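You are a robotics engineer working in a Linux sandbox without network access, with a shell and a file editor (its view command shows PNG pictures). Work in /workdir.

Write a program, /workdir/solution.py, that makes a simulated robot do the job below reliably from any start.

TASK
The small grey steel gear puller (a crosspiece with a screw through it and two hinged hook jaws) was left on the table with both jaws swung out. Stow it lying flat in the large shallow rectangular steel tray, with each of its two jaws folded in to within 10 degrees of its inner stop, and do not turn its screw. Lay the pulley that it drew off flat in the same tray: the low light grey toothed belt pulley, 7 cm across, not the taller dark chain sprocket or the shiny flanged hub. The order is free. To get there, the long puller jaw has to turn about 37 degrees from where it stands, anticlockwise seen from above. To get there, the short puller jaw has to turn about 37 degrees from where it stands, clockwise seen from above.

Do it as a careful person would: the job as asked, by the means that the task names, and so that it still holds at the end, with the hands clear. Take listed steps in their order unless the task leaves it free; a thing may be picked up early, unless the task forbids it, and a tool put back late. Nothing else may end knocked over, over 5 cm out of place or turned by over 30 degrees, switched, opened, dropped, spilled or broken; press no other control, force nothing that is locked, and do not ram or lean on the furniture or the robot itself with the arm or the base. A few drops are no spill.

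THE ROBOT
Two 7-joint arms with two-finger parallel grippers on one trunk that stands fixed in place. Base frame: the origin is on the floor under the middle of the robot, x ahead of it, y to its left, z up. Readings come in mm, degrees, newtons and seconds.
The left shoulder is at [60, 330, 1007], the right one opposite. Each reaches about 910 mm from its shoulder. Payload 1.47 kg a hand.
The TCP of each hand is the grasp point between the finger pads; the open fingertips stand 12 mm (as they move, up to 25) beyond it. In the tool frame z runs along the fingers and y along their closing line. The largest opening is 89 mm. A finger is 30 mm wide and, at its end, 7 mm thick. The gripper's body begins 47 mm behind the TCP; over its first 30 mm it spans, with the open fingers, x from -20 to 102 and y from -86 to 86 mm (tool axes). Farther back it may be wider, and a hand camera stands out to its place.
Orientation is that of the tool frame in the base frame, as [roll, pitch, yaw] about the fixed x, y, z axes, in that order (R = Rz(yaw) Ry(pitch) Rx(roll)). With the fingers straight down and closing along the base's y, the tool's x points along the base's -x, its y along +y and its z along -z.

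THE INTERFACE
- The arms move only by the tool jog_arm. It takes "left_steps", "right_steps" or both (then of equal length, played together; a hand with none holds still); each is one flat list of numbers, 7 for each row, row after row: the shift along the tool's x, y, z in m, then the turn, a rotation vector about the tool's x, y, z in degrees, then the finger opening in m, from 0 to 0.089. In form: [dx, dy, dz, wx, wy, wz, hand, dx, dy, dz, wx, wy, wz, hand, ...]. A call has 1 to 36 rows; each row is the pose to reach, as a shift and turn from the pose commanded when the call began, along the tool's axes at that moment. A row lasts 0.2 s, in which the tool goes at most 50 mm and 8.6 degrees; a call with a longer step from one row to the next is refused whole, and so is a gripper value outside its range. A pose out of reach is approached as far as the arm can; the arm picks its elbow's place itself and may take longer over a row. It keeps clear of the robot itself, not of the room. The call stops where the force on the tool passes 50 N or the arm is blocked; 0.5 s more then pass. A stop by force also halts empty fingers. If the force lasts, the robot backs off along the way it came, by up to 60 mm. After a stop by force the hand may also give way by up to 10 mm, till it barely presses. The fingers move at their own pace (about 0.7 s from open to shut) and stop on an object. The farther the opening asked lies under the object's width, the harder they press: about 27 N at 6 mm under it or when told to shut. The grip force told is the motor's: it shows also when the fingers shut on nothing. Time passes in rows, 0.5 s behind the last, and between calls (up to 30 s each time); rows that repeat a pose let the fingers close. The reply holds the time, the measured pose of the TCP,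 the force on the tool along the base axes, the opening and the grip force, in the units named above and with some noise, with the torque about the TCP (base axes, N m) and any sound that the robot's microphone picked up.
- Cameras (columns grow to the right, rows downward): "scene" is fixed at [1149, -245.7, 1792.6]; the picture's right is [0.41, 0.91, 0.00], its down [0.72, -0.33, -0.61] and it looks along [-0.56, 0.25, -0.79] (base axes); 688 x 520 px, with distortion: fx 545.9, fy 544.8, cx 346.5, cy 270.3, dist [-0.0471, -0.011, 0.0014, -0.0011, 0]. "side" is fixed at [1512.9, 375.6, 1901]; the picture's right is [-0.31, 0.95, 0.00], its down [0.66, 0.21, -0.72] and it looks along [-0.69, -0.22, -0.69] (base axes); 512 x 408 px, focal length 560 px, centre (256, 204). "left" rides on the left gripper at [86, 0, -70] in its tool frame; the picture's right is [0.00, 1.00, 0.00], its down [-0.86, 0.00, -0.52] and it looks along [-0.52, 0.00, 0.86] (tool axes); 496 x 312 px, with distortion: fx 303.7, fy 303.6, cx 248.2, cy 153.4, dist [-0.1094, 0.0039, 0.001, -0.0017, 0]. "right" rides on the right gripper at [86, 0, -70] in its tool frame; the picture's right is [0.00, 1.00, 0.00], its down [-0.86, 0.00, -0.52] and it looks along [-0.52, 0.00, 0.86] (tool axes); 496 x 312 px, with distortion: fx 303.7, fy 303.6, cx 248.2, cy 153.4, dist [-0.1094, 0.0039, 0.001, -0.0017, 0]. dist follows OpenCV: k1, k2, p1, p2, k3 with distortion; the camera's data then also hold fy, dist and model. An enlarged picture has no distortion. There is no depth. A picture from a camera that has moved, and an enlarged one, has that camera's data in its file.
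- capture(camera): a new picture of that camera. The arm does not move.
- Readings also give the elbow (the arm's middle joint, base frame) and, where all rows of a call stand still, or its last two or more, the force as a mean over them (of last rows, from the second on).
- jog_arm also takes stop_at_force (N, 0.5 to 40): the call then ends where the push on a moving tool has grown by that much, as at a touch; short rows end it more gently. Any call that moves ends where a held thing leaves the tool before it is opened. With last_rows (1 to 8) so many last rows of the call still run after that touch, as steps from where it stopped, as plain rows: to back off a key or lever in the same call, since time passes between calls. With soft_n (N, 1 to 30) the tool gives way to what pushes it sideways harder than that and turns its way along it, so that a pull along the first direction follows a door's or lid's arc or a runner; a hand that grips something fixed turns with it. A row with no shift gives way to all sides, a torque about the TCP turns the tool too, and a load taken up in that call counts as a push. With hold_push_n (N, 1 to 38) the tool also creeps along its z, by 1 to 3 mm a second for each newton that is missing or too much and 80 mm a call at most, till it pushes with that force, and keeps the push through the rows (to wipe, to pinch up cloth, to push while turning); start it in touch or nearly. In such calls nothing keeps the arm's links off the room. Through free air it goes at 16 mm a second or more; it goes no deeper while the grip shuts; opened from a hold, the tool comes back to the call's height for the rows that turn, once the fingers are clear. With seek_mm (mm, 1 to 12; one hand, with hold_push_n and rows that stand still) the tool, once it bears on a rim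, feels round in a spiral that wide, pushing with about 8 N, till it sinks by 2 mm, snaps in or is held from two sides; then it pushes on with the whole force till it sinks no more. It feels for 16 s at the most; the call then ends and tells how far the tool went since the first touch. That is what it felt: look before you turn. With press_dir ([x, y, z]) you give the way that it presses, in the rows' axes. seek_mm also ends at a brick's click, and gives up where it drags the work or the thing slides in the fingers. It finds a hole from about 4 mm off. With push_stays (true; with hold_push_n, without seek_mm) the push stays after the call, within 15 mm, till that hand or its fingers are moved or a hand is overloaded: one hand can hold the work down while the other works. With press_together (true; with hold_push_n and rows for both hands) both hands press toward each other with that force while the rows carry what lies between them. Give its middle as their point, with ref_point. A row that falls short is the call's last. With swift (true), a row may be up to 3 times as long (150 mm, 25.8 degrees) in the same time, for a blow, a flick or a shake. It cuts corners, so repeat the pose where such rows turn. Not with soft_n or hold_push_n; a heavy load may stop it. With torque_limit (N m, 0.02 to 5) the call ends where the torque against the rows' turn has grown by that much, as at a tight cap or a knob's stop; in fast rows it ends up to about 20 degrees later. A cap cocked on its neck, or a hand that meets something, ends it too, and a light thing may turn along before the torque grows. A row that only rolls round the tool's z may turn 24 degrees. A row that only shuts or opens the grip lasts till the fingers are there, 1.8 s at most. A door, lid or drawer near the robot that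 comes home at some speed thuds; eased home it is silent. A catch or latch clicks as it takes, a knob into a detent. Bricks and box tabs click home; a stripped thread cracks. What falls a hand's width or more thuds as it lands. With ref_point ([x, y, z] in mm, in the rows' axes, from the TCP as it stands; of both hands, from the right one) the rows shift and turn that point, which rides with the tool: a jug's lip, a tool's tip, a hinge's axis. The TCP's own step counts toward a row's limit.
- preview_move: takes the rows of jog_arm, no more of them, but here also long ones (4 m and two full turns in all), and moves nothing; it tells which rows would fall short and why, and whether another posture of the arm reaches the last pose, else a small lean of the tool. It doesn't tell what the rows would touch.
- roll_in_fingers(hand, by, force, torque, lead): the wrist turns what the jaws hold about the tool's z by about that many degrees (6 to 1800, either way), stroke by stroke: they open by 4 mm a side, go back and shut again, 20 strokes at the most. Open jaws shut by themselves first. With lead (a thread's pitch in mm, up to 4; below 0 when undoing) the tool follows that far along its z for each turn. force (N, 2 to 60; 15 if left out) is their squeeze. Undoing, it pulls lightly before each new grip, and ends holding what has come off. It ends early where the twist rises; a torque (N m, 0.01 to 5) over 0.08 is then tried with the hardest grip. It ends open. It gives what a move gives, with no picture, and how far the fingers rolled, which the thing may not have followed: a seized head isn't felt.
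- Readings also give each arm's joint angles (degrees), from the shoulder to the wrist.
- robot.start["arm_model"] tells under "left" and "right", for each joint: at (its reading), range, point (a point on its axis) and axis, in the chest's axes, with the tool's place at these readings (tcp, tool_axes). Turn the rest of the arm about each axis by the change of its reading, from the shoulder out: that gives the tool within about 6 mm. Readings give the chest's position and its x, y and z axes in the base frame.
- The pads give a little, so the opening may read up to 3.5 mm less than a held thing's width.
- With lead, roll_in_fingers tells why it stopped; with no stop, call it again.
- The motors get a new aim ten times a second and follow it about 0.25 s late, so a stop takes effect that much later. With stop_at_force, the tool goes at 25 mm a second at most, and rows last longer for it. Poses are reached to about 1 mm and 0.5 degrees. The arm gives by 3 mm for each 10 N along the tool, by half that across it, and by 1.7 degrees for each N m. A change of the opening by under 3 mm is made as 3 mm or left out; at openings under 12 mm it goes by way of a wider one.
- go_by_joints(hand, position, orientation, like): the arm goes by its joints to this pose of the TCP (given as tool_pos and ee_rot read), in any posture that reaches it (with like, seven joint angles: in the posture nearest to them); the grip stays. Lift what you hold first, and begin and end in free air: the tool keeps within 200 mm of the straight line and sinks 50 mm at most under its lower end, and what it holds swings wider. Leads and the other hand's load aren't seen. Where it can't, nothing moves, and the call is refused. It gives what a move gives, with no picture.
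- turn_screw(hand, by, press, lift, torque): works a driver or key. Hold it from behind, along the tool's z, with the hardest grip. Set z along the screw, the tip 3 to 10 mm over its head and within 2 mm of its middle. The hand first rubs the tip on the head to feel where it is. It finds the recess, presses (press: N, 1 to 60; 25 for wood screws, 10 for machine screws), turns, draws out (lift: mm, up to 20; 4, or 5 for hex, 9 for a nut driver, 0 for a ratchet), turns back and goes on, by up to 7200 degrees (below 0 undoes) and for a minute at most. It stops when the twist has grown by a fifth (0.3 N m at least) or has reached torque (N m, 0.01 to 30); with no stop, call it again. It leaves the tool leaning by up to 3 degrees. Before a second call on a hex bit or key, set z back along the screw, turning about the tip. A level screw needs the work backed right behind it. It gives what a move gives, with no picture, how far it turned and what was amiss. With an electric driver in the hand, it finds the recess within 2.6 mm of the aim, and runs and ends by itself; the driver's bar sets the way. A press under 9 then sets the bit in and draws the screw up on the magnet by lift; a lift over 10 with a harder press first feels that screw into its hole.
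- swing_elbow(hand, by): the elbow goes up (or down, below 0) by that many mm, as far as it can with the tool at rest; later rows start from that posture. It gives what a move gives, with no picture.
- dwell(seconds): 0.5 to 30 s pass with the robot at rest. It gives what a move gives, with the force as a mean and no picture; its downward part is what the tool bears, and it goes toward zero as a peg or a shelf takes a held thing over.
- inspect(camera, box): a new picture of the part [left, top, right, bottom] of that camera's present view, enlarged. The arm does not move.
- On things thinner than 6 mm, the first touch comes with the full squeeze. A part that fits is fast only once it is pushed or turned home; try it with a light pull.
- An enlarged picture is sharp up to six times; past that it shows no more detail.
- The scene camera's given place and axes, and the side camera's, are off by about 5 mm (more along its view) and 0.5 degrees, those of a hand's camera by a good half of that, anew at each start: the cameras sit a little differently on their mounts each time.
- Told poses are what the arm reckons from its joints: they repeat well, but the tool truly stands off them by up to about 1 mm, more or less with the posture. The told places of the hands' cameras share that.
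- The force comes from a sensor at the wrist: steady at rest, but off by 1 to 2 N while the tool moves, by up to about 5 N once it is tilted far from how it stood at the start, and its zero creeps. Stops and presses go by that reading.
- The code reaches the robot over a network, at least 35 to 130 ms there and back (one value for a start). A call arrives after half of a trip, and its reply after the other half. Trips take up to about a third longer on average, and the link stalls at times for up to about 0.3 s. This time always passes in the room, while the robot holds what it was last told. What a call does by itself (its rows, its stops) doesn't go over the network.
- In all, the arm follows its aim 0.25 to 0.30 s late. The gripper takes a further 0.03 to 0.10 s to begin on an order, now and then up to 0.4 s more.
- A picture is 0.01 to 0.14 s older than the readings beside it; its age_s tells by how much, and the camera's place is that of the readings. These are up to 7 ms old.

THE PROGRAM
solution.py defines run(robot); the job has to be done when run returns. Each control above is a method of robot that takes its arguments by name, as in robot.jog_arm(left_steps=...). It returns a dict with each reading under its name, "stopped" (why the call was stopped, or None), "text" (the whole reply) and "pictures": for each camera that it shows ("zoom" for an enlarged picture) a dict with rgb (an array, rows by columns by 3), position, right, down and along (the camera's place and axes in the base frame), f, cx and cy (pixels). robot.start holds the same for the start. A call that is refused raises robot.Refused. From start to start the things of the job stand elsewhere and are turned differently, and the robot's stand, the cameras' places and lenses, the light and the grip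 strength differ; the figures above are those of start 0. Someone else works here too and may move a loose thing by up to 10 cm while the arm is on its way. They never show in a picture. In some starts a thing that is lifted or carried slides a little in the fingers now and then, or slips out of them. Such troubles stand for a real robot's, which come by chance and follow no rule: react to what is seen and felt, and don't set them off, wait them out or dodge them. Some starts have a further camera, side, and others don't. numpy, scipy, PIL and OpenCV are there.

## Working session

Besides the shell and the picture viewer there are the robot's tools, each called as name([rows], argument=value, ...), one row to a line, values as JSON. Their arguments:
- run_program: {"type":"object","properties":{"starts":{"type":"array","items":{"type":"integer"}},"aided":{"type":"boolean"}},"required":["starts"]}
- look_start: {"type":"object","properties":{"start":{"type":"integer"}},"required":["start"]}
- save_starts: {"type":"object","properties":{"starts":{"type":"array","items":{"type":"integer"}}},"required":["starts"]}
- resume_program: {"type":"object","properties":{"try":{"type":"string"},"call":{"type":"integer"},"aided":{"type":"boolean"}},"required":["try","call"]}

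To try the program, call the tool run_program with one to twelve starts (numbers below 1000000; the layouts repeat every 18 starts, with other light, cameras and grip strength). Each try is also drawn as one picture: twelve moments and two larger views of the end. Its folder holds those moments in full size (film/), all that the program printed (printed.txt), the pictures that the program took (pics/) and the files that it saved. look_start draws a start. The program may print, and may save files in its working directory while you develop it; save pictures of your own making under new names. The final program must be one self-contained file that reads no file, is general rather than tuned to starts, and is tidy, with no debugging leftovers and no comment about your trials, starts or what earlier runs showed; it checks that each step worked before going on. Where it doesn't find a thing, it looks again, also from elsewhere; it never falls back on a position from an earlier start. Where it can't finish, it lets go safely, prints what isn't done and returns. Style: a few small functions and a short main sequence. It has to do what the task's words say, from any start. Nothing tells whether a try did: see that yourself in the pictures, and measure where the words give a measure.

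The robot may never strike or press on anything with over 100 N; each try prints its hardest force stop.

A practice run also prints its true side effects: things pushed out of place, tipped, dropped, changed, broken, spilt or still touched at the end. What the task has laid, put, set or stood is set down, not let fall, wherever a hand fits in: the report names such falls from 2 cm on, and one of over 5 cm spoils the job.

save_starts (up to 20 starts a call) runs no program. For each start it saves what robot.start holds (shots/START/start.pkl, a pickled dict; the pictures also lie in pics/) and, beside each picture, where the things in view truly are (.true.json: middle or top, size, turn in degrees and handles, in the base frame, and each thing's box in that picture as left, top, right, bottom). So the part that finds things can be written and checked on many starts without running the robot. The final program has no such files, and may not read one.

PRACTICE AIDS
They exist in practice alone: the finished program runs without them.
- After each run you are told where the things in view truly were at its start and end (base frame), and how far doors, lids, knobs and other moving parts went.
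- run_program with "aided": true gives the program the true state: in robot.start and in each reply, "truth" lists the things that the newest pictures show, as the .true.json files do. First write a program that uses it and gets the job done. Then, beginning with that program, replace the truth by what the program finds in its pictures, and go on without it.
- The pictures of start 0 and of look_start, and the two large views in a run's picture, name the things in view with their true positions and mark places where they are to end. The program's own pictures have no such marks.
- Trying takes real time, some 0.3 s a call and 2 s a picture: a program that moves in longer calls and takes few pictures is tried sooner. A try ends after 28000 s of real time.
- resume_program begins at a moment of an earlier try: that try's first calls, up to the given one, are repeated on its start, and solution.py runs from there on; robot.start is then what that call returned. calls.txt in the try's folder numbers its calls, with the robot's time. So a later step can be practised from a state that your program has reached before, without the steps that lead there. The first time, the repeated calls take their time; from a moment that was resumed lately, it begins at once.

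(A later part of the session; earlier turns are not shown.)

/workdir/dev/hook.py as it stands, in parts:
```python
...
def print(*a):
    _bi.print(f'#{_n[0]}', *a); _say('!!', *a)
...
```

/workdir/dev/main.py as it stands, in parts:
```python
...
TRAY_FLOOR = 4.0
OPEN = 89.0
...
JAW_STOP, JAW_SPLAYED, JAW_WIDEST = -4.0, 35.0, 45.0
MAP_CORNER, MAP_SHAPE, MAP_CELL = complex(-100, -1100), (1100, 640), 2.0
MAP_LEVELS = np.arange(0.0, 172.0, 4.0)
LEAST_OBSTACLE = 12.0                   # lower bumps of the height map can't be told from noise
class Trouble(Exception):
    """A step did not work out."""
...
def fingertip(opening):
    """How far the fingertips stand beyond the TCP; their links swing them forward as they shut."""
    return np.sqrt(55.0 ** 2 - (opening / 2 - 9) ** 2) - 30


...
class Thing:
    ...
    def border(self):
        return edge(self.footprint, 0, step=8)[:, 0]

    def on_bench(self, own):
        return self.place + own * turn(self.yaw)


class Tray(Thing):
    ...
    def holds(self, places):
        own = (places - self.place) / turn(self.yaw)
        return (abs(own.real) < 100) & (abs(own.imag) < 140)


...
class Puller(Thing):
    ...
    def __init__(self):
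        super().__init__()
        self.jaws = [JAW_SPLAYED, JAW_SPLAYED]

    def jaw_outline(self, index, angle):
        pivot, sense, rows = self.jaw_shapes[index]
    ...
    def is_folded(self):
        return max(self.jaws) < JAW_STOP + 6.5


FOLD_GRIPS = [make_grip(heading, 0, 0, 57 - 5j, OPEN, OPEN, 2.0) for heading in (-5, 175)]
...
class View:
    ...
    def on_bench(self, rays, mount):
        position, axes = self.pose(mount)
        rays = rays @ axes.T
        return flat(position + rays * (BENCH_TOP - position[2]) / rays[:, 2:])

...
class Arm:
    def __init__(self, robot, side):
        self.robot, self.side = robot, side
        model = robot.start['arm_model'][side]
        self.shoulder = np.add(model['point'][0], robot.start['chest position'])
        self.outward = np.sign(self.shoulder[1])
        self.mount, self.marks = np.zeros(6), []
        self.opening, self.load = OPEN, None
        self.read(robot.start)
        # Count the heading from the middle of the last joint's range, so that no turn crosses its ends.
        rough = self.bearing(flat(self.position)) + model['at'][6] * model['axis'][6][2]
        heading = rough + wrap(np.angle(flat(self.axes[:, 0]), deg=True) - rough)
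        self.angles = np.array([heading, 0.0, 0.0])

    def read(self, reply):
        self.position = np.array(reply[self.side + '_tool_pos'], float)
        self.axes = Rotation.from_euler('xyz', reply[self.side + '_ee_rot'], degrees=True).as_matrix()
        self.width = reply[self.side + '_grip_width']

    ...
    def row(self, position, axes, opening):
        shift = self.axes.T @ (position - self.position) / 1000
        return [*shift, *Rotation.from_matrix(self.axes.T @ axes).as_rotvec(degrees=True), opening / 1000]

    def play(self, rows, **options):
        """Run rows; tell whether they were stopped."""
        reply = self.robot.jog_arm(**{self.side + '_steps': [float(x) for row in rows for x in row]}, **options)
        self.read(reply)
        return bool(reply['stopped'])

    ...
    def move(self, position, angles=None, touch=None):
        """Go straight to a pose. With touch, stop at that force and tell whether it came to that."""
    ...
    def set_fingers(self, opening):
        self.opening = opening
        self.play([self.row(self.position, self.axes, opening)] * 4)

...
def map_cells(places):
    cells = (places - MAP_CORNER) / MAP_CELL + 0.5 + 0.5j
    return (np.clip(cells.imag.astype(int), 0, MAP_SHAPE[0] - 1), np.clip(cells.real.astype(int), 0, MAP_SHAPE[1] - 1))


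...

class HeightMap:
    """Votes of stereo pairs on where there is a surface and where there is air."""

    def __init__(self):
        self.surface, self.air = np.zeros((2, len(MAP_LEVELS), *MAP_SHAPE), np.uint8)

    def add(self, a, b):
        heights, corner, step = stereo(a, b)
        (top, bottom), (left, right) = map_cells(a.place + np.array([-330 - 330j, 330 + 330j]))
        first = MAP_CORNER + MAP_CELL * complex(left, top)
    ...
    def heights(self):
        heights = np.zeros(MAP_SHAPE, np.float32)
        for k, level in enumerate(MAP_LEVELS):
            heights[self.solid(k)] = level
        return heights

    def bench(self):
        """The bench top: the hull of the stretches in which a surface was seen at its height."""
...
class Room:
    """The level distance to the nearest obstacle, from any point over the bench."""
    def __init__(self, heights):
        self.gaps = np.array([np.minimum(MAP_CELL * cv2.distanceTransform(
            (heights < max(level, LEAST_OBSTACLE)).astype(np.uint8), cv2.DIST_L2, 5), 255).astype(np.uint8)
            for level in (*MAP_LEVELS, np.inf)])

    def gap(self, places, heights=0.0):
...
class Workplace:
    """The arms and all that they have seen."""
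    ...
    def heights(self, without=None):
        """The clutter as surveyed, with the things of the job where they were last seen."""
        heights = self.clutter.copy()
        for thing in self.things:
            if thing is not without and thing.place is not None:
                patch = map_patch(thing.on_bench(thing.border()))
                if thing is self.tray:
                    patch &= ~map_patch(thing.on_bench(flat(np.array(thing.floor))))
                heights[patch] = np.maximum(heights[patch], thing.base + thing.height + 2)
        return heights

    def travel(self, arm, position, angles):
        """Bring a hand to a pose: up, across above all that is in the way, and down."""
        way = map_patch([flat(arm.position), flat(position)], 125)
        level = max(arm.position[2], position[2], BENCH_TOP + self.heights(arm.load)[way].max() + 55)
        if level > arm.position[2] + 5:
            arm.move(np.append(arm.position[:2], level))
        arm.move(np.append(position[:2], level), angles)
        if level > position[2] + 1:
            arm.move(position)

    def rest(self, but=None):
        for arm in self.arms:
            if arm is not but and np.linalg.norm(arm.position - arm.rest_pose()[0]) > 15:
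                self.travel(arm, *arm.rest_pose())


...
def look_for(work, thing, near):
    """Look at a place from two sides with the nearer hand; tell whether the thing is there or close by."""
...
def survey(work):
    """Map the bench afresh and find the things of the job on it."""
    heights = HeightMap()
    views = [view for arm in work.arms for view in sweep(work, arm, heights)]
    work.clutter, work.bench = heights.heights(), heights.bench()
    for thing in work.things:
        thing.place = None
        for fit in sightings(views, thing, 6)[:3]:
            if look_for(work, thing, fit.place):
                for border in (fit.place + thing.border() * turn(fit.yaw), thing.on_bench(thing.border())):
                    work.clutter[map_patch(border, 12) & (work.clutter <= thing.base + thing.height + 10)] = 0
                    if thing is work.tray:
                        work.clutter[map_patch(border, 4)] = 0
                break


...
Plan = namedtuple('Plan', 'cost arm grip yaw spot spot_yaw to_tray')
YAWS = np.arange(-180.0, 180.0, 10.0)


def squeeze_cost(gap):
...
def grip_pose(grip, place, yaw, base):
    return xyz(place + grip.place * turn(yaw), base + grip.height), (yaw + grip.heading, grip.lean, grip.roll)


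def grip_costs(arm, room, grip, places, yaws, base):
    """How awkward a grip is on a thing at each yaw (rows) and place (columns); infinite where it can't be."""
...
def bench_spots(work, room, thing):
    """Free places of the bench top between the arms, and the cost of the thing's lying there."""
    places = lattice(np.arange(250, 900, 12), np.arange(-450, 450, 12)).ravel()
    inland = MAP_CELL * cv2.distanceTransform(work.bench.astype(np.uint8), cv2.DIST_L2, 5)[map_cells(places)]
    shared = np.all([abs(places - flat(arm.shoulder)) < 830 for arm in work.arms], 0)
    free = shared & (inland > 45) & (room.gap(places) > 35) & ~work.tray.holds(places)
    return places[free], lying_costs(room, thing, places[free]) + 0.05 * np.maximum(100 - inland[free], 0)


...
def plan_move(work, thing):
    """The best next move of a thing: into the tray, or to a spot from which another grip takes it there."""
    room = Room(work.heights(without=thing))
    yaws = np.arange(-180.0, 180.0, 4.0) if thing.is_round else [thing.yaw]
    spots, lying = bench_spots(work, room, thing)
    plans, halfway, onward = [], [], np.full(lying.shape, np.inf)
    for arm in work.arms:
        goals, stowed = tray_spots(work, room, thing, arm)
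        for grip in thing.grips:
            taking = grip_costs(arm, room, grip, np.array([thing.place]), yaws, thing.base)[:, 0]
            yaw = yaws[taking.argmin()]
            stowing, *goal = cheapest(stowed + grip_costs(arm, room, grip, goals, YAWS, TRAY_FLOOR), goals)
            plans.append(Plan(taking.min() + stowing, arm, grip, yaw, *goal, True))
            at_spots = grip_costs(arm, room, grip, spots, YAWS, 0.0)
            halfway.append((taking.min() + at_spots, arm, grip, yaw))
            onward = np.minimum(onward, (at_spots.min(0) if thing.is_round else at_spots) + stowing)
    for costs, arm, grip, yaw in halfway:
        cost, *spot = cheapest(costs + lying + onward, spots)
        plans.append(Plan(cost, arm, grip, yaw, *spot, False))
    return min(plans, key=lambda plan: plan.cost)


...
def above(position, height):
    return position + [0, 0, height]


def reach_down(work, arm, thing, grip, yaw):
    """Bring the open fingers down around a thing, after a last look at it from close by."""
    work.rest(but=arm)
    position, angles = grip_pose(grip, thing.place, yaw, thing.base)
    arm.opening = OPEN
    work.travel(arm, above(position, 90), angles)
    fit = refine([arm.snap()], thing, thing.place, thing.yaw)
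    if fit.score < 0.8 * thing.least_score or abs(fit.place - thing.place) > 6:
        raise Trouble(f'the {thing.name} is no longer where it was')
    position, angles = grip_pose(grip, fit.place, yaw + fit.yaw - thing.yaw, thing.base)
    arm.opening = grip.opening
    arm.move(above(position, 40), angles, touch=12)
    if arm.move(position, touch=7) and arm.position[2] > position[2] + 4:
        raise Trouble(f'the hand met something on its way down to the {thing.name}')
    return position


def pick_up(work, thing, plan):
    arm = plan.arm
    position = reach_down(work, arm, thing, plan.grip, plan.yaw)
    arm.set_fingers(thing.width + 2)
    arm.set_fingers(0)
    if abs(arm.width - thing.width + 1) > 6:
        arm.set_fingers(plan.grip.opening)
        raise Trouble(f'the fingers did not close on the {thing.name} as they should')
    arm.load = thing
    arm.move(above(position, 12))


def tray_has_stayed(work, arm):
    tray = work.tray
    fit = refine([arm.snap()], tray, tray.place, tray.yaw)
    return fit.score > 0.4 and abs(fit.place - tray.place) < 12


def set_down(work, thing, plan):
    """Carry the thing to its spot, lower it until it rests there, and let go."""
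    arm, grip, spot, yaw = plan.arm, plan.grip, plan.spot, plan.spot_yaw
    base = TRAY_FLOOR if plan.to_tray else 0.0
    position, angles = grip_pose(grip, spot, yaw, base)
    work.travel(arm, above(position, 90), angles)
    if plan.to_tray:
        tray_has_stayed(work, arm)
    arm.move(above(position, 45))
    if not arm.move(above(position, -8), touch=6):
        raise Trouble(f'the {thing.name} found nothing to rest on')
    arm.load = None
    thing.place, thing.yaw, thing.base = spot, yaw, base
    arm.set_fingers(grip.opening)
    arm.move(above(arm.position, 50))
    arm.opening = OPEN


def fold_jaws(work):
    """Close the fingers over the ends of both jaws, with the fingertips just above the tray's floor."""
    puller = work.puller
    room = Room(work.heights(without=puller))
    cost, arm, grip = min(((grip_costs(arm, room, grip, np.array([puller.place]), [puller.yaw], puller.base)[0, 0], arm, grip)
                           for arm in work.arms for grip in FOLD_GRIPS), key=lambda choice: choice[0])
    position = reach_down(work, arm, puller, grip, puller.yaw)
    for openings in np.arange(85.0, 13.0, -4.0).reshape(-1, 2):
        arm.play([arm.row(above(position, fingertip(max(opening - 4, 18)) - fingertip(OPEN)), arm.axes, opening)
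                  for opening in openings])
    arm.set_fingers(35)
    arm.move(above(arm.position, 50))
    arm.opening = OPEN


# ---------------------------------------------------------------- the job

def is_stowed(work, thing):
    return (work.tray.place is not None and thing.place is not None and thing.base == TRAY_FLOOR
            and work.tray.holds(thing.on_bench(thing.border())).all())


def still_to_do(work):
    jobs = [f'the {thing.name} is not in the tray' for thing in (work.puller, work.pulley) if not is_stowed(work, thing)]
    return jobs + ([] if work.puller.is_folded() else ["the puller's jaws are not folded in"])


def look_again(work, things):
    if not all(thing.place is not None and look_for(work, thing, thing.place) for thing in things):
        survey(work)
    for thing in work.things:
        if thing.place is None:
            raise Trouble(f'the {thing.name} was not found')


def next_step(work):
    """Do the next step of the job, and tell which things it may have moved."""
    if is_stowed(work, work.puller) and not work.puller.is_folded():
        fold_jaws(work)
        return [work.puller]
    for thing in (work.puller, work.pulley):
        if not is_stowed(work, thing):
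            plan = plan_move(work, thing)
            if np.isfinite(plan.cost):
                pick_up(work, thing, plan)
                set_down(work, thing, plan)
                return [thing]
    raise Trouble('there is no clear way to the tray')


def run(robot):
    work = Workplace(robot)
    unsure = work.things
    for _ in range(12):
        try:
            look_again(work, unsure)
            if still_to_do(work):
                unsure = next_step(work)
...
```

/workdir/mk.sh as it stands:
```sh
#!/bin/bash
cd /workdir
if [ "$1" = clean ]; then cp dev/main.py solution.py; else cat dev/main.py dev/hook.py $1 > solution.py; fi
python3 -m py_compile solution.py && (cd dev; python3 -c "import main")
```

```bash
cd /workdir && awk '/> fold_jaws/,/look_for/' runs/007_start0/log.txt | sed -e 's/ q \[[^]]*\]//' | cut -c1-200 | head -40; ls runs/007_start0; nproc; free -g | head -2
```

```text
 228s #132 > fold_jaws 
 231s #133      jog r 7  t 232.30 [640.00 -324.50 1055.40] [179.90 -0.10 15.40] w 88.70 0.10 F [-0.10 -0.10 0.10]
 231s #134      jog r 4  t 233.70 [638.50 -323.20 969.20] [179.90 0.10 15.40] w 88.70 0.00 F [-0.10 -0.10 0.20]
 232s #135 refine1 [v40] puller (584.1,-338.9) 20.36 -> [0.69 (583.4,-339.4) 20.29 4.00]
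 234s #136      jog r 13 12 t 237.00 [639.40 -324.30 917.50] [179.90 0.10 15.40] w 88.70 0.10 F [-0.20 0.00 -0.20]
 235s #137      jog r 11 7 t 239.80 [638.00 -324.60 878.00] [179.90 0.10 15.40] w 88.70 0.10 F [-0.30 0.00 0.20]
 236s #138      jog r 2  t 240.80 [639.30 -324.90 882.90] [179.90 0.00 15.20] w 80.90 0.10 F [-0.10 -0.10 -0.10]
 236s #138    TRUE  puller [584, -338, 875] y20 t0 pulley [708, 446, 873] y-104 t0 tray [604, -337, 870] y122 t0 jaws/screw [33.4, 32.9, 1439.9]
 237s #139      jog r 2  t 241.80 [638.40 -324.20 883.90] [179.90 0.00 15.20] w 72.80 0.00 F [0.00 0.00 0.10]
 237s #139    TRUE  puller [584, -338, 875] y20 t0 pulley [708, 446, 873] y-104 t0 tray [604, -337, 870] y122 t0 jaws/screw [28.8, 29.3, 1439.9]
 238s #140      jog r 2  t 243.10 [638.30 -324.50 887.20] [179.90 0.00 15.20] w 65.20 0.00 F [0.00 0.00 0.00]
 238s #140    TRUE  puller [584, -338, 875] y20 t0 pulley [708, 446, 873] y-104 t0 tray [604, -337, 870] y122 t0 jaws/screw [21.5, 22.2, 1439.9]
 239s #141      jog r 2  t 244.60 [638.70 -323.50 888.30] [179.90 0.00 15.20] w 57.10 0.00 F [-0.20 0.00 -0.10]
 239s #141    TRUE  puller [584, -338, 875] y20 t0 pulley [708, 446, 873] y-104 t0 tray [604, -337, 870] y122 t0 jaws/screw [9.4, 14.0, 1439.9]
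 240s #142      jog r 2  t 246.10 [638.20 -324.50 889.40] [179.90 0.00 15.20] w 49.30 0.10 F [0.00 0.10 -0.10]
 240s #142    TRUE  puller [584, -338, 875] y20 t0 pulley [708, 446, 873] y-104 t0 tray [604, -337, 870] y122 t0 jaws/screw [5.3, 8.2, 1439.9]
 241s #143      jog r 2  t 247.50 [638.20 -324.50 889.40] [179.90 0.00 15.20] w 41.20 0.10 F [-0.10 0.00 0.10]
 241s #143    TRUE  puller [584, -338, 875] y20 t0 pulley [708, 446, 873] y-104 t0 tray [604, -337, 870] y122 t0 jaws/screw [-1.4, 1.9, 1439.9]
 242s #144      jog r 2  t 249.20 [639.20 -324.90 890.90] [179.90 0.00 15.20] w 33.10 0.00 F [-0.20 0.20 -0.10]
 242s #144    TRUE  puller [580, -338, 875] y21 t0 pulley [708, 446, 873] y-104 t0 tray [604, -337, 870] y122 t0 jaws/screw [-4.0, -4.0, 1439.9]
 243s #145      jog r 2  t 250.60 [638.60 -323.90 890.80] [179.90 -0.10 15.20] w 25.50 0.10 F [-0.10 0.20 0.10] ODD ['stopped in row 2 (right hand): the held thing left the tool; the commanded pose is
 243s #145    TRUE  puller [577, -340, 875] y23 t0 pulley [708, 446, 873] y-104 t0 tray [604, -337, 870] y122 t0 jaws/screw [-4.0, -4.0, 1439.9]
 245s #146      jog r 2  t 252.40 [637.70 -324.30 890.60] [-180.00 -0.10 15.00] w 21.50 16.00 F [-0.30 0.10 0.10]
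 245s #146    TRUE  puller [577, -351, 875] y36 t0 pulley [708, 446, 873] y-104 t0 tray [604, -337, 870] y122 t0 jaws/screw [-4.0, -4.0, 1439.9]
 246s #147      jog r 4  t 254.00 [638.30 -324.50 891.70] [-180.00 -0.10 15.00] w 35.10 0.10 F [0.00 0.20 0.00]
 246s #147    TRUE  puller [577, -351, 875] y36 t0 pulley [708, 446, 873] y-104 t0 tray [604, -337, 870] y122 t0 jaws/screw [-3.8, -3.0, 1439.9]
 247s #148      jog r 3  t 256.00 [638.40 -324.10 940.70] [179.90 -0.20 15.60] w 35.10 0.20 F [0.00 0.10 0.00]
 248s #149      jog r 5  t 257.60 [639.20 -324.60 1055.80] [-179.80 0.10 15.00] w 88.70 0.10 F [-0.10 0.10 0.00]
 250s #150      jog r 8  t 259.90 [525.70 -379.50 1056.00] [179.90 -31.10 -5.80] w 88.70 0.00 F [-0.20 -0.10 0.10]
 251s #152      jog r 4  t 261.40 [527.50 -296.00 1055.90] [179.90 -30.60 4.10] w 88.70 0.00 F [-0.10 -0.30 -0.20]
 253s #153 sightings [v41 v42] puller 3 -> [[0.67 (576.8,-351.7) 35.80 5.13] [0.24 (490.7,-409.3) -147.48 5.73] [0.20 (554.5,-491.9) -152.56 -1.31]]
 253s #153 measure_jaws [v41 v42] puller -> [-4.50 -2.00]
 253s #153 look_for  puller (584.1,-338.9) -> True
calls.txt
film
film.png
log.txt
pics
printed.txt
solution.py
views.pkl
2
               total        used        free      shared  buff/cache   available
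Mem:               3           0           3           0           0           3
```

```bash
cd /workdir && python3 - <<'EOF'
s=open('dev/main.py').read()
def rep(a,b,n=1):
    global s
    assert s.count(a)==n,(a,s.count(a))
    s=s.replace(a,b)
rep("""        self.gaps = np.array([np.minimum(MAP_CELL * cv2.distanceTransform(
            (heights < max(level, LEAST_OBSTACLE)).astype(np.uint8), cv2.DIST_L2, 5), 255).astype(np.uint8)
            for level in (*MAP_LEVELS, np.inf)])
""","""        self.gaps = np.array([depth_within(heights < max(level, LEAST_OBSTACLE)) for level in (*MAP_LEVELS, np.inf)])
""")
rep("""class HeightMap:
""","""def depth_within(region):
    \"\"\"How far each cell of the map lies inside a region, up to 250 mm.\"\"\"
    cells = cv2.distanceTransform(region.astype(np.uint8), cv2.DIST_L2, 5)
    return (MAP_CELL * np.minimum(cells, 250 / MAP_CELL)).astype(np.uint8)


class HeightMap:
""")
rep("""    inland = MAP_CELL * cv2.distanceTransform(work.bench.astype(np.uint8), cv2.DIST_L2, 5)[map_cells(places)]
""","""    inland = depth_within(work.bench)[map_cells(places)].astype(float)
""")
rep("self.opening, self.load = OPEN, None","self.opening, self.load, self.grip = OPEN, None, None")
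rep("""            arm.move(np.append(arm.position[:2], level))
        arm.move(""","""            arm.move(np.append(arm.position[:2], level))
        if not arm.load:
            arm.opening = OPEN
        arm.move(""")
rep("""    def travel(self, arm""","""    def holder(self, thing):
        return next((arm for arm in self.arms if arm.load is thing), None)

    def travel(self, arm""")
rep("if thing is not without and thing.place is not None:","if thing is not without and thing.place is not None and not self.holder(thing):")
rep("self.heights(arm.load)[way]","self.heights()[way]")
rep("""    for thing in work.things:
        thing.place = None
        for fit in""","""    for thing in work.things:
        if work.holder(thing):
            continue
        thing.place = None
        for fit in""")
rep("""    plans, halfway, onward = [], [], np.full(lying.shape, np.inf)
""","""    holder = work.holder(thing)
    plans, halfway, onward = [], [], np.full(lying.shape, DEAD_END if holder else np.inf)
""")
rep("""            yaw = yaws[taking.argmin()]
""","""            if holder:
                taking[:] = 0 if arm is holder and grip is holder.grip else np.inf
            yaw = yaws[taking.argmin()]
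""")
rep("""YAWS = np.arange(-180.0, 180.0, 10.0)
""","""YAWS = np.arange(-180.0, 180.0, 10.0)
DEAD_END = 1000.0  # the cost of setting a thing down only to be rid of it
""")
rep("""    arm.opening = OPEN
    work.travel(arm, above(position, 90), angles)
    fit""","""    work.travel(arm, above(position, 90), angles)
    fit""")
rep("""    arm.move(above(position, 40), angles, touch=12)
    if arm.move(position, touch=7) and arm.position[2] > position[2] + 4:
""","""    touched = arm.move(above(position, 40), angles, touch=7) or arm.move(position, touch=7)
    if touched and arm.position[2] > position[2] + 4:
""")
rep("""    arm.load = thing
""","""    arm.load, arm.grip = thing, plan.grip
""")
i=s.index("def set_down"); j=s.index("# ---------------------------------------------------------------- the job")
s=s[:i]+'''def set_down(work, thing, plan):
    """Carry the thing to its spot, lower it until it rests there, and let go."""
    arm, grip, spot, yaw = plan.arm, plan.grip, plan.spot, plan.spot_yaw
    base = TRAY_FLOOR if plan.to_tray else 0.0
    position, angles = grip_pose(grip, spot, yaw, base)
    work.rest(but=arm)
    work.travel(arm, above(position, 90), angles)
    if plan.to_tray and not tray_has_stayed(work, arm):
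        raise Trouble('the tray is no longer where it was')
    if not arm.move(above(position, -12), touch=6):
        raise Trouble(f'the {thing.name} found nothing to rest on')
    if arm.position[2] > position[2] + 4:
        arm.move(above(position, -12), touch=10)  # rights a thing that has tilted in the fingers
    if arm.position[2] > position[2] + 14:
        raise Trouble(f'the {thing.name} met something on its way down')
    arm.load = None
    thing.place, thing.yaw, thing.base = spot, yaw, base
    arm.set_fingers(grip.opening)
    arm.move(above(arm.position, 50))


def plan_fold(work):
    """The cost, arm and grip for closing the fingers over the ends of the puller's jaws."""
    puller = work.puller
    room = Room(work.heights(without=puller))
    return min(((grip_costs(arm, room, grip, np.array([puller.place]), [puller.yaw], puller.base)[0, 0], arm, grip)
                for arm in work.arms for grip in FOLD_GRIPS), key=lambda choice: choice[0])


def fold_jaws(work, arm, grip):
    """Close the fingers over the ends of both jaws, with the fingertips just above the tray's floor."""
    puller = work.puller
    position = reach_down(work, arm, puller, grip, puller.yaw)
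    for openings in np.array_split(np.arange(85.0, puller.folded_width - 1, -4.0), 7):
        arm.play([arm.row(above(position, fingertip(opening - 4) - fingertip(OPEN)), arm.axes, opening)
                  for opening in openings])
    puller.folded_width = max(puller.folded_width - 4, 25)
    arm.set_fingers(45)
    arm.move(above(arm.position, 50))


'''+s[j:]
rep("""        self.jaws = [JAW_SPLAYED, JAW_SPLAYED]
""","""        self.jaws = [JAW_SPLAYED, JAW_SPLAYED]
        self.folded_width = 33.0  # what the fingers close to over its jaws: a little less at each further go
""")
i=s.index("def is_stowed")
s=s[:i]+'''def is_stowed(work, thing):
    return (work.tray.place is not None and thing.place is not None and not work.holder(thing)
            and thing.base == TRAY_FLOOR and work.tray.holds(thing.on_bench(thing.border())).all())


def still_to_do(work):
    jobs = [f'the {thing.name} is not in the tray' for thing in (work.puller, work.pulley) if not is_stowed(work, thing)]
    return jobs + ([] if work.puller.is_folded() else ["the puller's jaws are not folded in"])


def look_again(work, things):
    if not all(work.holder(thing) or thing.place is not None and look_for(work, thing, thing.place) for thing in things):
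        survey(work)
    for thing in work.things:
        if thing.place is None:
            raise Trouble(f'the {thing.name} was not found')


def next_step(work):
    """Do the next step of the job, and tell which things it may have moved."""
    for thing in sorted((work.puller, work.pulley), key=lambda thing: not work.holder(thing)):
        if is_stowed(work, thing):
            if thing is work.pulley or thing.is_folded():
                continue
            cost, arm, grip = plan_fold(work)
            if np.isfinite(cost):
                fold_jaws(work, arm, grip)
                return [thing]
        plan = plan_move(work, thing)
        if np.isfinite(plan.cost):
            if not work.holder(thing):
                pick_up(work, thing, plan)
            set_down(work, thing, plan)
            return [thing]
    work.tray.place = None
    raise Trouble('there is no clear way to the tray')


def run(robot):
    work = Workplace(robot)
    unsure = work.things
    for _ in range(14):
        try:
            look_again(work, unsure)
            if still_to_do(work):
                unsure = next_step(work)
            elif unsure is work.things:
                break
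            else:
                unsure = work.things
        except (Trouble, robot.Refused) as trouble:
            print('Looking again:', trouble)
            unsure = work.things
            if 'no clear way' in str(trouble): break
    work.rest()
    for job in still_to_do(work):
        print('Not done:', job)
'''
open('dev/main.py','w').write(s)
EOF
./mk.sh
cat > lg.sh <<'EOF'
#!/bin/bash
# short log of a run
grep -vE ' jog |TRUE|look_for|fit_mount' $1/log.txt | sed -E -e 's/^ *([0-9]+)s //' -e 's/sightings \[v[0-9 v]*\] /S /' -e 's/(-> \[\[[^]]*\] \[[0-9.]*).*/\1/' | cut -c1-${2:-150}
grep -E 'ODD' $1/log.txt | grep -v 'touch\|grown' | sed -e 's/ q \[[^]]*\]//' | cut -c1-220 | head -5
grep TRUE $1/log.txt | tail -1
EOF
chmod +x lg.sh; ./lg.sh runs/007_start0
```

```text
#0 > survey 
#71 S tray 6 -> [[0.82 (604.9,-336.4) -57.79 -0.46] [0.51
#78 S tray 3 -> [[0.85 (605.3,-336.5) -58.00 -0.26] [0.69
#78 S puller 6 -> [[0.61 (665.9,116.5) -55.82 0.23] [0.39
#85 S puller 3 -> [[0.66 (665.9,116.6) -55.81 -0.35] [0.34
#85 measure_jaws [v29 v30] puller -> [36.00 35.00]
#85 S pulley 6 -> [[0.75 (706.9,446.7) 0.00 0.90] [0.30
#89 S pulley 3 -> [[0.87 (707.0,446.5) 0.00 1.63] [0.29
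#89 plan_move  puller -> [22.64 left [0 0 0 (-12.5,1.0) 26.28 56] -55.81 (538.0,102.0) 20.00 False]
#89 > pick_up  puller [22.64 left [0 0 0 (-12.5,1.0) 26.28 56] -55.81 (538.0,102.0) 20.00 False]
#92 refine1 [v33] puller (665.9,116.6) -55.81 -> [0.73 (666.5,117.2) -55.86 0.00]
#97 > set_down  puller [22.64 left [0 0 0 (-12.5,1.0) 26.28 56] -55.81 (538.0,102.0) 20.00 False]
#109 S puller 3 -> [[0.68 (538.5,102.1) 19.50 0.38] [0.28
#109 measure_jaws [v34 v35] puller -> [34.50 35.00]
#109 plan_move  puller -> [13.13 right [0 0 0 (-12.5,1.0) 26.28 56] 19.50 (583.1,-338.7) 20.00 True]
#109 > pick_up  puller [13.13 right [0 0 0 (-12.5,1.0) 26.28 56] 19.50 (583.1,-338.7) 20.00 True]
#114 refine1 [v36] puller (538.5,102.1) 19.50 -> [0.74 (539.2,101.3) 19.35 0.00]
#119 > set_down  puller [13.13 right [0 0 0 (-12.5,1.0) 26.28 56] 19.50 (583.1,-338.7) 20.00 True]
#123 refine1 [v37] tray (605.3,-336.5) -58.00 -> [0.98 (603.5,-337.6) -57.72 0.00]
#123 tray_has_stayed  right -> True
#132 S puller 3 -> [[0.64 (584.1,-338.9) 20.36 5.00] [0.30
#132 measure_jaws [v38 v39] puller -> [35.00 35.50]
#132 > fold_jaws 
#135 refine1 [v40] puller (584.1,-338.9) 20.36 -> [0.69 (583.4,-339.4) 20.29 4.00]
#153 S puller 3 -> [[0.67 (576.8,-351.7) 35.80 5.13] [0.24
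#153 measure_jaws [v41 v42] puller -> [-4.50 -2.00]
#153 plan_move  pulley -> [26.96 left [0 0 0 (0.0,0.0) 21.19 83] 84.00 (538.0,102.0) -60.00 False]
#153 > pick_up  pulley [26.96 left [0 0 0 (0.0,0.0) 21.19 83] 84.00 (538.0,102.0) -60.00 False]
#158 refine1 [v43] pulley (707.0,446.5) 0.00 -> [0.83 (707.5,443.8) 0.00 0.00]
#163 > set_down  pulley [26.96 left [0 0 0 (0.0,0.0) 21.19 83] 84.00 (538.0,102.0) -60.00 False]
#176 S pulley 3 -> [[0.74 (537.8,101.0) 0.00 0.49] [0.29
#176 plan_move  pulley -> [18.12 right [0 0 0 (0.0,0.0) 21.19 83] 68.00 (678.5,-302.6) 30.00 True]
#176 > pick_up  pulley [18.12 right [0 0 0 (0.0,0.0) 21.19 83] 68.00 (678.5,-302.6) 30.00 True]
#181 refine1 [v46] pulley (537.8,101.0) 0.00 -> [0.87 (537.6,98.8) 0.00 0.00]
#186 > set_down  pulley [18.12 right [0 0 0 (0.0,0.0) 21.19 83] 68.00 (678.5,-302.6) 30.00 True]
#190 refine1 [v47] tray (605.3,-336.5) -58.00 -> [0.91 (606.0,-335.9) -58.18 0.00]
#190 tray_has_stayed  right -> True
#199 S pulley 3 -> [[0.70 (680.3,-303.1) 0.00 4.12] [0.39
#204 S tray 3 -> [[0.89 (604.0,-337.6) -57.95 -1.37] [0.58
#209 S puller 3 -> [[0.65 (576.9,-351.8) 35.90 4.63] [0.25
#209 measure_jaws [v52 v53] puller -> [-4.00 -1.50]
#213 S pulley 3 -> [[0.70 (680.2,-303.2) 0.00 4.82] [0.42
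 167s #102      jog l 14 6 t 168.70 [526.10 98.20 887.10] [179.80 -0.30 20.20] w 41.50 26.80 F [0.20 0.40 0.50] ODD ["stopped in row 12 (left hand): the force on the tool changed by as much as was asked; the commanded po
 221s #125      jog r 14 6 t 220.10 [571.60 -342.10 891.10] [179.90 -0.40 20.20] w 41.50 26.60 F [-0.50 0.10 -1.70] ODD ["stopped in row 13 (right hand): the force on the tool changed by as much as was asked; the command
 243s #145      jog r 2  t 250.60 [638.60 -323.90 890.80] [179.90 -0.10 15.20] w 25.50 0.10 F [-0.10 0.20 0.10] ODD ['stopped in row 2 (right hand): the held thing left the tool; the commanded pose is now the measured on
 283s #169      jog l 14 6 t 299.50 [537.00 102.10 881.40] [180.00 -0.10 -59.70] w 70.50 26.40 F [0.40 -0.10 -3.00] ODD ["stopped in row 12 (left hand): the force on the tool changed by as much as was asked; the commande
 323s #192      jog r 13 6 t 341.70 [679.50 -302.80 885.40] [179.70 -0.20 30.00] w 69.90 26.60 F [0.40 0.40 -2.50] ODD ["stopped in row 13 (right hand): the force on the tool changed by as much as was asked; the commande
 323s #192    TRUE  puller [577, -351, 875] y36 t0 pulley [680, -302, 877] y74 t0 tray [604, -337, 870] y122 t0 jaws/screw [-3.8, -3.0, 1439.9]
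```

run_program(starts=[7,12,13,17], aided=true)

```text
start 7: the program ran to its end; ended at 1998 s after 1234 calls; force stops 0; side effects: timing pulley is still touched; picture: runs/008_start7/film.png
truly, at the start (base frame, mm): two-jaw gear puller middle [452.0, 537.0, 871.0], turned 18.0 degrees; drip tray top [801.0, 279.0, 864.0], turned 53.0 degrees; long puller jaw middle [493.0, 512.0, 868.0], turned to 35.0 degrees (shut -4.0, open 45.0); short puller jaw middle [476.0, 576.0, 868.0], turned to 35.0 degrees (shut -4.0, open 45.0); toothed timing pulley middle [371.0, 441.0, 873.0], turned -31.0 degrees; split coupling cover middle [469.0, 342.0, 892.0], turned 45.0 degrees; puller forcing screw middle [405.0, 521.0, 868.0], turned to 1440.0 degrees (shut 0.0, open 6912.0); polished stepped shaft middle [531.0, 492.0, 873.0], turned 45.0 degrees; black step pulley middle [285.0, 532.0, 888.0], turned 45.0 degrees; dark v-belt sheave middle [561.0, 426.0, 872.0], turned 45.0 degrees; flanged chain sprocket middle [359.0, 604.0, 887.0], turned 45.0 degrees; pitted thin-wall tube middle [239.0, 598.0, 925.0], turned 45.0 degrees; wide steel tube middle [297.0, 664.0, 924.0], turned 45.0 degrees; bearing inner ring middle [647.0, 536.0, 892.0], turned to 0.0 degrees (shut 0.0, open 360.0); seamed steel pipe middle [360.0, 718.0, 925.0], turned 45.0 degrees; black pillow block bearing middle [646.0, 537.0, 893.0], turned 45.0 degrees
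truly, at the end (base frame, mm): two-jaw gear puller middle [452.0, 537.0, 871.0], turned 18.0 degrees; drip tray top [801.0, 279.0, 864.0], turned 53.0 degrees; long puller jaw middle [493.0, 512.0, 868.0], turned to 35.0 degrees (shut -4.0, open 45.0); short puller jaw middle [476.0, 576.0, 868.0], turned to 35.0 degrees (shut -4.0, open 45.0); toothed timing pulley middle [333.0, 329.0, 1147.0], turned -119.0 degrees; split coupling cover middle [469.0, 342.0, 892.0], turned 45.0 degrees; black step pulley middle [285.0, 532.0, 888.0], turned 45.0 degrees; puller forcing screw middle [405.0, 521.0, 868.0], turned to 1440.0 degrees (shut 0.0, open 6912.0); pitted thin-wall tube middle [239.0, 598.0, 925.0], turned 45.0 degrees; dark v-belt sheave middle [561.0, 426.0, 872.0], turned 45.0 degrees; polished stepped shaft middle [531.0, 492.0, 873.0], turned 45.0 degrees; flanged chain sprocket middle [359.0, 604.0, 887.0], turned 45.0 degrees; wide steel tube middle [297.0, 664.0, 924.0], turned 45.0 degrees
truly, parts that move: long puller jaw turns from -4 (shut) to 45 (open) degrees: 35 at the start, 35 to 35 on the way, 35 at the end; short puller jaw turns from -4 (shut) to 45 (open) degrees: 35 at the start, 35 to 35 on the way, 35 at the end; puller forcing screw turns from 0 (shut) to 6912 (open) degrees: 1440 at the start, 1440 to 1440 on the way, 1440 at the end; bearing inner ring turns from 0 (shut) to 360 (open) degrees: 0 at the start, 0 to 0 on the way, 0 at the end; black valve button slides from 0 (shut) to 4 (open) mm: -0 at the start, -0 to -0 on the way, -0 at the end
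#117 Looking again: the tray is no longer where it was
#207 Looking again: the puller was not found
#293 Looking again: the puller was not found
#379 Looking again: the puller was not found
#463 Looking again: the puller was not found
#548 Looking again: the puller was not found
#633 Looking again: the puller was not found
#718 Looking again: the puller was not found
#802 Looking again: the puller was not found
#888 Looking again: the puller was not found
#974 Looking again: the puller was not found
#1061 Looking again: the puller was not found
#1145 Looking again: the puller was not found
#1232 Looking again: the puller was not found
#1234 Not done: the puller is not in the tray
#1234 Not done: the pulley is not in the tray
#1234 Not done: the puller's jaws are not folded in

start 12: the program ran to its end; ended at 385 s after 219 calls; force stops 0; side effects: none; picture: runs/008_start12/film.png
truly, at the start (base frame, mm): two-jaw gear puller middle [667.0, 66.0, 871.0], turned -56.0 degrees; drip tray top [778.0, -400.0, 864.0], turned -2.0 degrees; long puller jaw middle [655.0, 19.0, 868.0], turned to 35.0 degrees (shut -4.0, open 45.0); short puller jaw middle [711.0, 53.0, 868.0], turned to 35.0 degrees (shut -4.0, open 45.0); toothed timing pulley middle [713.0, 178.0, 873.0], turned 0.0 degrees; split coupling cover middle [524.0, -90.0, 892.0], turned 0.0 degrees; pitted thin-wall tube middle [542.0, 254.0, 925.0], turned 0.0 degrees; black step pulley middle [528.0, 174.0, 888.0], turned 0.0 degrees; dark v-belt sheave middle [648.0, -96.0, 872.0], turned 0.0 degrees; polished stepped shaft middle [673.0, -28.0, 873.0], turned 0.0 degrees; wide steel tube middle [630.0, 260.0, 924.0], turned 0.0 degrees; flanged chain sprocket middle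 [631.0, 173.0, 887.0], turned 0.0 degrees; puller forcing screw middle [639.0, 107.0, 868.0], turned to 1440.0 degrees (shut 0.0, open 6912.0); bearing inner ring middle [787.0, -79.0, 892.0], turned to 0.0 degrees (shut 0.0, open 360.0); seamed steel pipe middle [712.0, 253.0, 925.0], turned 0.0 degrees; black pillow block bearing middle [787.0, -77.0, 893.0], turned 0.0 degrees
truly, at the end (base frame, mm): two-jaw gear puller middle [750.0, -367.0, 875.0], turned -81.0 degrees; drip tray top [778.0, -400.0, 864.0], turned -2.0 degrees; long puller jaw middle [733.0, -399.0, 872.0], turned to -4.0 degrees (shut -4.0, open 45.0); short puller jaw middle [769.0, -394.0, 872.0], turned to -4.0 degrees (shut -4.0, open 45.0); toothed timing pulley middle [785.0, -480.0, 877.0], turned -41.0 degrees; pitted thin-wall tube middle [542.0, 254.0, 925.0], turned 0.0 degrees; black step pulley middle [528.0, 174.0, 888.0], turned 0.0 degrees; wide steel tube middle [630.0, 260.0, 924.0], turned 0.0 degrees; split coupling cover middle [524.0, -90.0, 892.0], turned 0.0 degrees; flanged chain sprocket middle [631.0, 174.0, 887.0], turned 0.0 degrees; seamed steel pipe middle [712.0, 253.0, 925.0], turned 0.0 degrees
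truly, parts that move: long puller jaw turns from -4 (shut) to 45 (open) degrees: 35 at the start, -4 to 35.1 on the way, -4 at the end; short puller jaw turns from -4 (shut) to 45 (open) degrees: 35 at the start, -4 to 35 on the way, -4 at the end; puller forcing screw turns from 0 (shut) to 6912 (open) degrees: 1440 at the start, 1440 to 1440.2 on the way, 1440.2 at the end; bearing inner ring turns from 0 (shut) to 360 (open) degrees: 0 at the start, 0 to 0 on the way, 0 at the end; black valve button slides from 0 (shut) to 4 (open) mm: -0 at the start, -0 to -0 on the way, -0 at the end; puller screw point slides from 0 (shut) to 24 (open) mm: 5 at the start, 5 to 5 on the way, 5 at the end
#161 Looking again: the pulley slipped out of the fingers

start 13: the program ran to its end; ended at 283 s after 167 calls; force stops 0; side effects: none; picture: runs/008_start13/film.png
truly, at the start (base frame, mm): two-jaw gear puller middle [582.0, 115.0, 871.0], turned -84.0 degrees; drip tray top [574.0, -320.0, 864.0], turned -57.0 degrees; long puller jaw middle [550.0, 79.0, 868.0], turned to 35.0 degrees (shut -4.0, open 45.0); short puller jaw middle [615.0, 82.0, 868.0], turned to 35.0 degrees (shut -4.0, open 45.0); toothed timing pulley middle [690.0, 116.0, 873.0], turned -90.0 degrees; pitted thin-wall tube middle [542.0, 304.0, 925.0], turned 0.0 degrees; black step pulley middle [528.0, 224.0, 888.0], turned 0.0 degrees; puller forcing screw middle [577.0, 163.0, 870.0], turned to 1440.0 degrees (shut 0.0, open 6912.0); wide steel tube middle [630.0, 310.0, 924.0], turned 0.0 degrees; flanged chain sprocket middle [631.0, 223.0, 887.0], turned 0.0 degrees; split coupling cover middle [524.0, -40.0, 892.0], turned 0.0 degrees; seamed steel pipe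 middle [712.0, 303.0, 925.0], turned 0.0 degrees; polished stepped shaft middle [673.0, 22.0, 873.0], turned 0.0 degrees; dark v-belt sheave middle [648.0, -46.0, 872.0], turned 0.0 degrees; stainless drip tray middle [574.0, -320.0, 870.0], turned -57.0 degrees; narrow rusty pipe middle [788.0, 305.0, 925.0], turned 0.0 degrees
truly, at the end (base frame, mm): two-jaw gear puller middle [552.0, -336.0, 875.0], turned -139.0 degrees; drip tray top [574.0, -320.0, 864.0], turned -57.0 degrees; long puller jaw middle [516.0, -339.0, 872.0], turned to -4.0 degrees (shut -4.0, open 45.0); short puller jaw middle [539.0, -367.0, 872.0], turned to -4.0 degrees (shut -4.0, open 45.0); toothed timing pulley middle [654.0, -327.0, 877.0], turned 168.0 degrees; pitted thin-wall tube middle [542.0, 304.0, 925.0], turned 0.0 degrees; black step pulley middle [528.0, 225.0, 888.0], turned 0.0 degrees; wide steel tube middle [630.0, 310.0, 924.0], turned 0.0 degrees; stainless drip tray middle [574.0, -320.0, 870.0], turned -57.0 degrees; puller forcing screw middle [589.0, -304.0, 874.0], turned to 1482.0 degrees (shut 0.0, open 6912.0); flanged chain sprocket middle [631.0, 223.0, 887.0], turned 0.0 degrees; split coupling cover middle [524.0, -40.0, 892.0], turned 0.0 degrees; seamed steel pipe middle [712.0, 303.0, 925.0], turned 0.0 degrees
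truly, parts that move: long puller jaw turns from -4 (shut) to 45 (open) degrees: 35 at the start, -4 to 35 on the way, -4 at the end; short puller jaw turns from -4 (shut) to 45 (open) degrees: 35 at the start, -4 to 35.1 on the way, -4 at the end; puller forcing screw turns from 0 (shut) to 6912 (open) degrees: 1440 at the start, 1440 to 1491 on the way, 1482 at the end; bearing inner ring turns from 0 (shut) to 360 (open) degrees: 0 at the start, 0 to 0 on the way, 0 at the end; black valve button slides from 0 (shut) to 4 (open) mm: -0 at the start, -0 to -0 on the way, -0 at the end

start 17: the program ran to its end; ended at 426 s after 254 calls; force stops 0; side effects: none; picture: runs/008_start17/film.png
truly, at the start (base frame, mm): two-jaw gear puller middle [765.0, 122.0, 871.0], turned -92.0 degrees; drip tray top [556.0, -348.0, 864.0], turned -79.0 degrees; long puller jaw middle [727.0, 91.0, 868.0], turned to 35.0 degrees (shut -4.0, open 45.0); short puller jaw middle [793.0, 85.0, 868.0], turned to 35.0 degrees (shut -4.0, open 45.0); toothed timing pulley middle [816.0, 399.0, 873.0], turned -155.0 degrees; pitted thin-wall tube middle [542.0, 304.0, 925.0], turned 0.0 degrees; black step pulley middle [528.0, 224.0, 888.0], turned 0.0 degrees; split coupling cover middle [524.0, -40.0, 892.0], turned 0.0 degrees; wide steel tube middle [630.0, 310.0, 924.0], turned 0.0 degrees; flanged chain sprocket middle [631.0, 223.0, 887.0], turned 0.0 degrees; dark v-belt sheave middle [648.0, -46.0, 872.0], turned 0.0 degrees; seamed steel pipe middle [712.0, 303.0, 925.0], turned 0.0 degrees; stainless drip tray middle [556.0, -348.0, 870.0], turned -79.0 degrees; polished stepped shaft middle [673.0, 22.0, 873.0], turned 0.0 degrees; narrow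 rusty pipe middle [788.0, 305.0, 925.0], turned 0.0 degrees; puller forcing screw middle [766.0, 171.0, 868.0], turned to 1440.0 degrees (shut 0.0, open 6912.0)
truly, at the end (base frame, mm): two-jaw gear puller middle [533.0, -352.0, 875.0], turned 11.0 degrees; drip tray top [556.0, -348.0, 864.0], turned -79.0 degrees; long puller jaw middle [566.0, -368.0, 872.0], turned to -4.0 degrees (shut -4.0, open 45.0); short puller jaw middle [560.0, -332.0, 872.0], turned to -4.0 degrees (shut -4.0, open 45.0); toothed timing pulley middle [648.0, -340.0, 877.0], turned 30.0 degrees; pitted thin-wall tube middle [542.0, 304.0, 925.0], turned 0.0 degrees; puller forcing screw middle [485.0, -362.0, 872.0], turned to 1440.0 degrees (shut 0.0, open 6912.0); black step pulley middle [528.0, 224.0, 888.0], turned 0.0 degrees; stainless drip tray middle [556.0, -348.0, 870.0], turned -79.0 degrees; wide steel tube middle [630.0, 310.0, 924.0], turned 0.0 degrees; flanged chain sprocket middle [631.0, 223.0, 887.0], turned 0.0 degrees; split coupling cover middle [524.0, -40.0, 892.0], turned 0.0 degrees; seamed steel pipe middle [712.0, 303.0, 925.0], turned 0.0 degrees
truly, parts that move: long puller jaw turns from -4 (shut) to 45 (open) degrees: 35 at the start, -4 to 35.3 on the way, -4 at the end; short puller jaw turns from -4 (shut) to 45 (open) degrees: 35 at the start, -4 to 35 on the way, -4 at the end; puller forcing screw turns from 0 (shut) to 6912 (open) degrees: 1440 at the start, 1440 to 1440 on the way, 1440 at the end; bearing inner ring turns from 0 (shut) to 360 (open) degrees: 0 at the start, 0 to 0 on the way, 0 at the end; black valve button slides from 0 (shut) to 4 (open) mm: -0 at the start, -0 to -0 on the way, -0 at the end; puller screw point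 slides from 0 (shut) to 24 (open) mm: 5 at the start, 5 to 5 on the way, 5 at the end
#164 Looking again: the fingers did not close on the pulley as they should
#195 Looking again: the pulley slipped out of the fingers
```

```bash
cd /workdir && sed -i "s/grep -v 'touch\\\\|grown'/grep -v 'as much as was asked'/" lg.sh && cat lg.sh | tail -2; ./lg.sh runs/008_start7 | head -24; echo; ./lg.sh runs/008_start13 | grep -v '> '; grep TRUE runs/008_start13/log.txt | cut -c1-200 | sed -e 's/pulley.*jaws/ jaws/' | head -14
```

```text
grep -E 'ODD' $1/log.txt | grep -v 'as much as was asked' | sed -e 's/ q \[[^]]*\]//' | cut -c1-220 | head -5
grep TRUE $1/log.txt | tail -1
#0 > survey 
#89 S tray 6 -> [[0.81 (805.8,284.3) 52.50 -5.88] [0.49
#95 S tray 3 -> [[0.97 (795.5,676.0) 45.82 0.11] [0.85
#95 S puller 6 -> [[0.64 (451.7,536.1) 17.55 -0.15] [0.36
#100 S puller 3 -> [[0.68 (451.5,536.1) 18.01 0.53] [0.30
#100 measure_jaws [v36 v37] puller -> [35.00 34.50]
#100 S pulley 6 -> [[0.80 (370.9,440.6) 0.00 0.42] [0.31
#105 S pulley 3 -> [[0.79 (370.7,440.5) 0.00 0.56] [0.28
#105 plan_move  puller -> [inf right [0 0 0 (-12.5,1.0) 26.28 56] 18.01 (825.4,563.3) -180.00 True]
#105 plan_move  pulley -> [16.04 left [0 30 0 (-1.1,0.0) 26.26 83] 96.00 (810.5,619.6) 30.00 True]
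#105 > pick_up  pulley [16.04 left [0 30 0 (-1.1,0.0) 26.26 83] 96.00 (810.5,619.6) 30.00 True]
#108 refine1 [v40] pulley (370.7,440.5) 0.00 -> [0.81 (371.1,441.2) 0.00 0.00]
#113 > set_down  pulley [16.04 left [0 30 0 (-1.1,0.0) 26.26 83] 96.00 (810.5,619.6) 30.00 True]
#117 refine1 [v41] tray (795.5,676.0) 45.82 -> [0.35 (797.0,683.6) 44.53 0.00]
#117 tray_has_stayed  left -> False
#117 !! Looking again: the tray is no longer where it was
#122 S tray 3 -> [[0.87 (1044.9,508.9) 44.87 -0.68] [0.79
#127 S puller 3 -> [[0.30 (559.0,529.9) -45.21 0.06] [0.29
#127 > survey 
#189 S tray 6 -> [[0.69 (851.4,677.8) -45.36 -3.87] [0.66
#194 S tray 3 -> [[0.65 (1045.0,565.4) -45.38 -0.82] [0.54
#194 S puller 6 -> [[0.38 (588.2,568.3) -45.57 1.24] [0.36
#199 S puller 3 -> [[0.41 (659.8,633.9) 47.16 -0.01] [0.27
#203 S puller 3 -> [[0.40 (648.1,624.8) 48.63 2.71] [0.39

 251s #144    TRUE  puller [552, -336, 875] y-139 t1 pulley [654, -327, 877] y168 t0 tray [574, -320, 870] y-57 t0 jaws/screw [-4.0, -4.0, 1482.0]
   0s #0    TRUE  puller [582, 115, 871] y-84 t1  jaws/screw [35.0, 35.0, 1440.0]
 169s #98    TRUE  puller [583, 114, 871] y-84 t1  jaws/screw [34.9, 35.1, 1440.0]
 171s #99    TRUE  puller [583, 115, 882] y-84 t1  jaws/screw [34.9, 35.1, 1459.6]
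 173s #100    TRUE  puller [582, 115, 967] y-84 t1  jaws/screw [34.9, 35.1, 1491.0]
 178s #101    TRUE  puller [550, -336, 964] y-140 t1  jaws/screw [34.9, 35.1, 1491.0]
 183s #103    TRUE  puller [551, -334, 877] y-140 t0  jaws/screw [34.9, 35.1, 1490.1]
 185s #104    TRUE  puller [550, -335, 875] y-140 t1  jaws/screw [34.9, 35.1, 1482.2]
 203s #117    TRUE  puller [550, -335, 875] y-140 t1  jaws/screw [32.8, 33.9, 1482.2]
 204s #118    TRUE  puller [550, -335, 875] y-140 t1  jaws/screw [26.8, 30.5, 1482.2]
 205s #119    TRUE  puller [550, -335, 875] y-140 t1  jaws/screw [16.6, 21.8, 1482.2]
 207s #120    TRUE  puller [550, -335, 875] y-140 t1  jaws/screw [10.2, 12.7, 1482.1]
 208s #121    TRUE  puller [550, -335, 875] y-140 t1  jaws/screw [4.1, 9.5, 1482.1]
 209s #122    TRUE  puller [550, -335, 875] y-140 t1  jaws/screw [-1.0, 2.9, 1482.1]
 211s #123    TRUE  puller [552, -336, 875] y-139 t1  jaws/screw [-4.0, -4.0, 1482.0]
```

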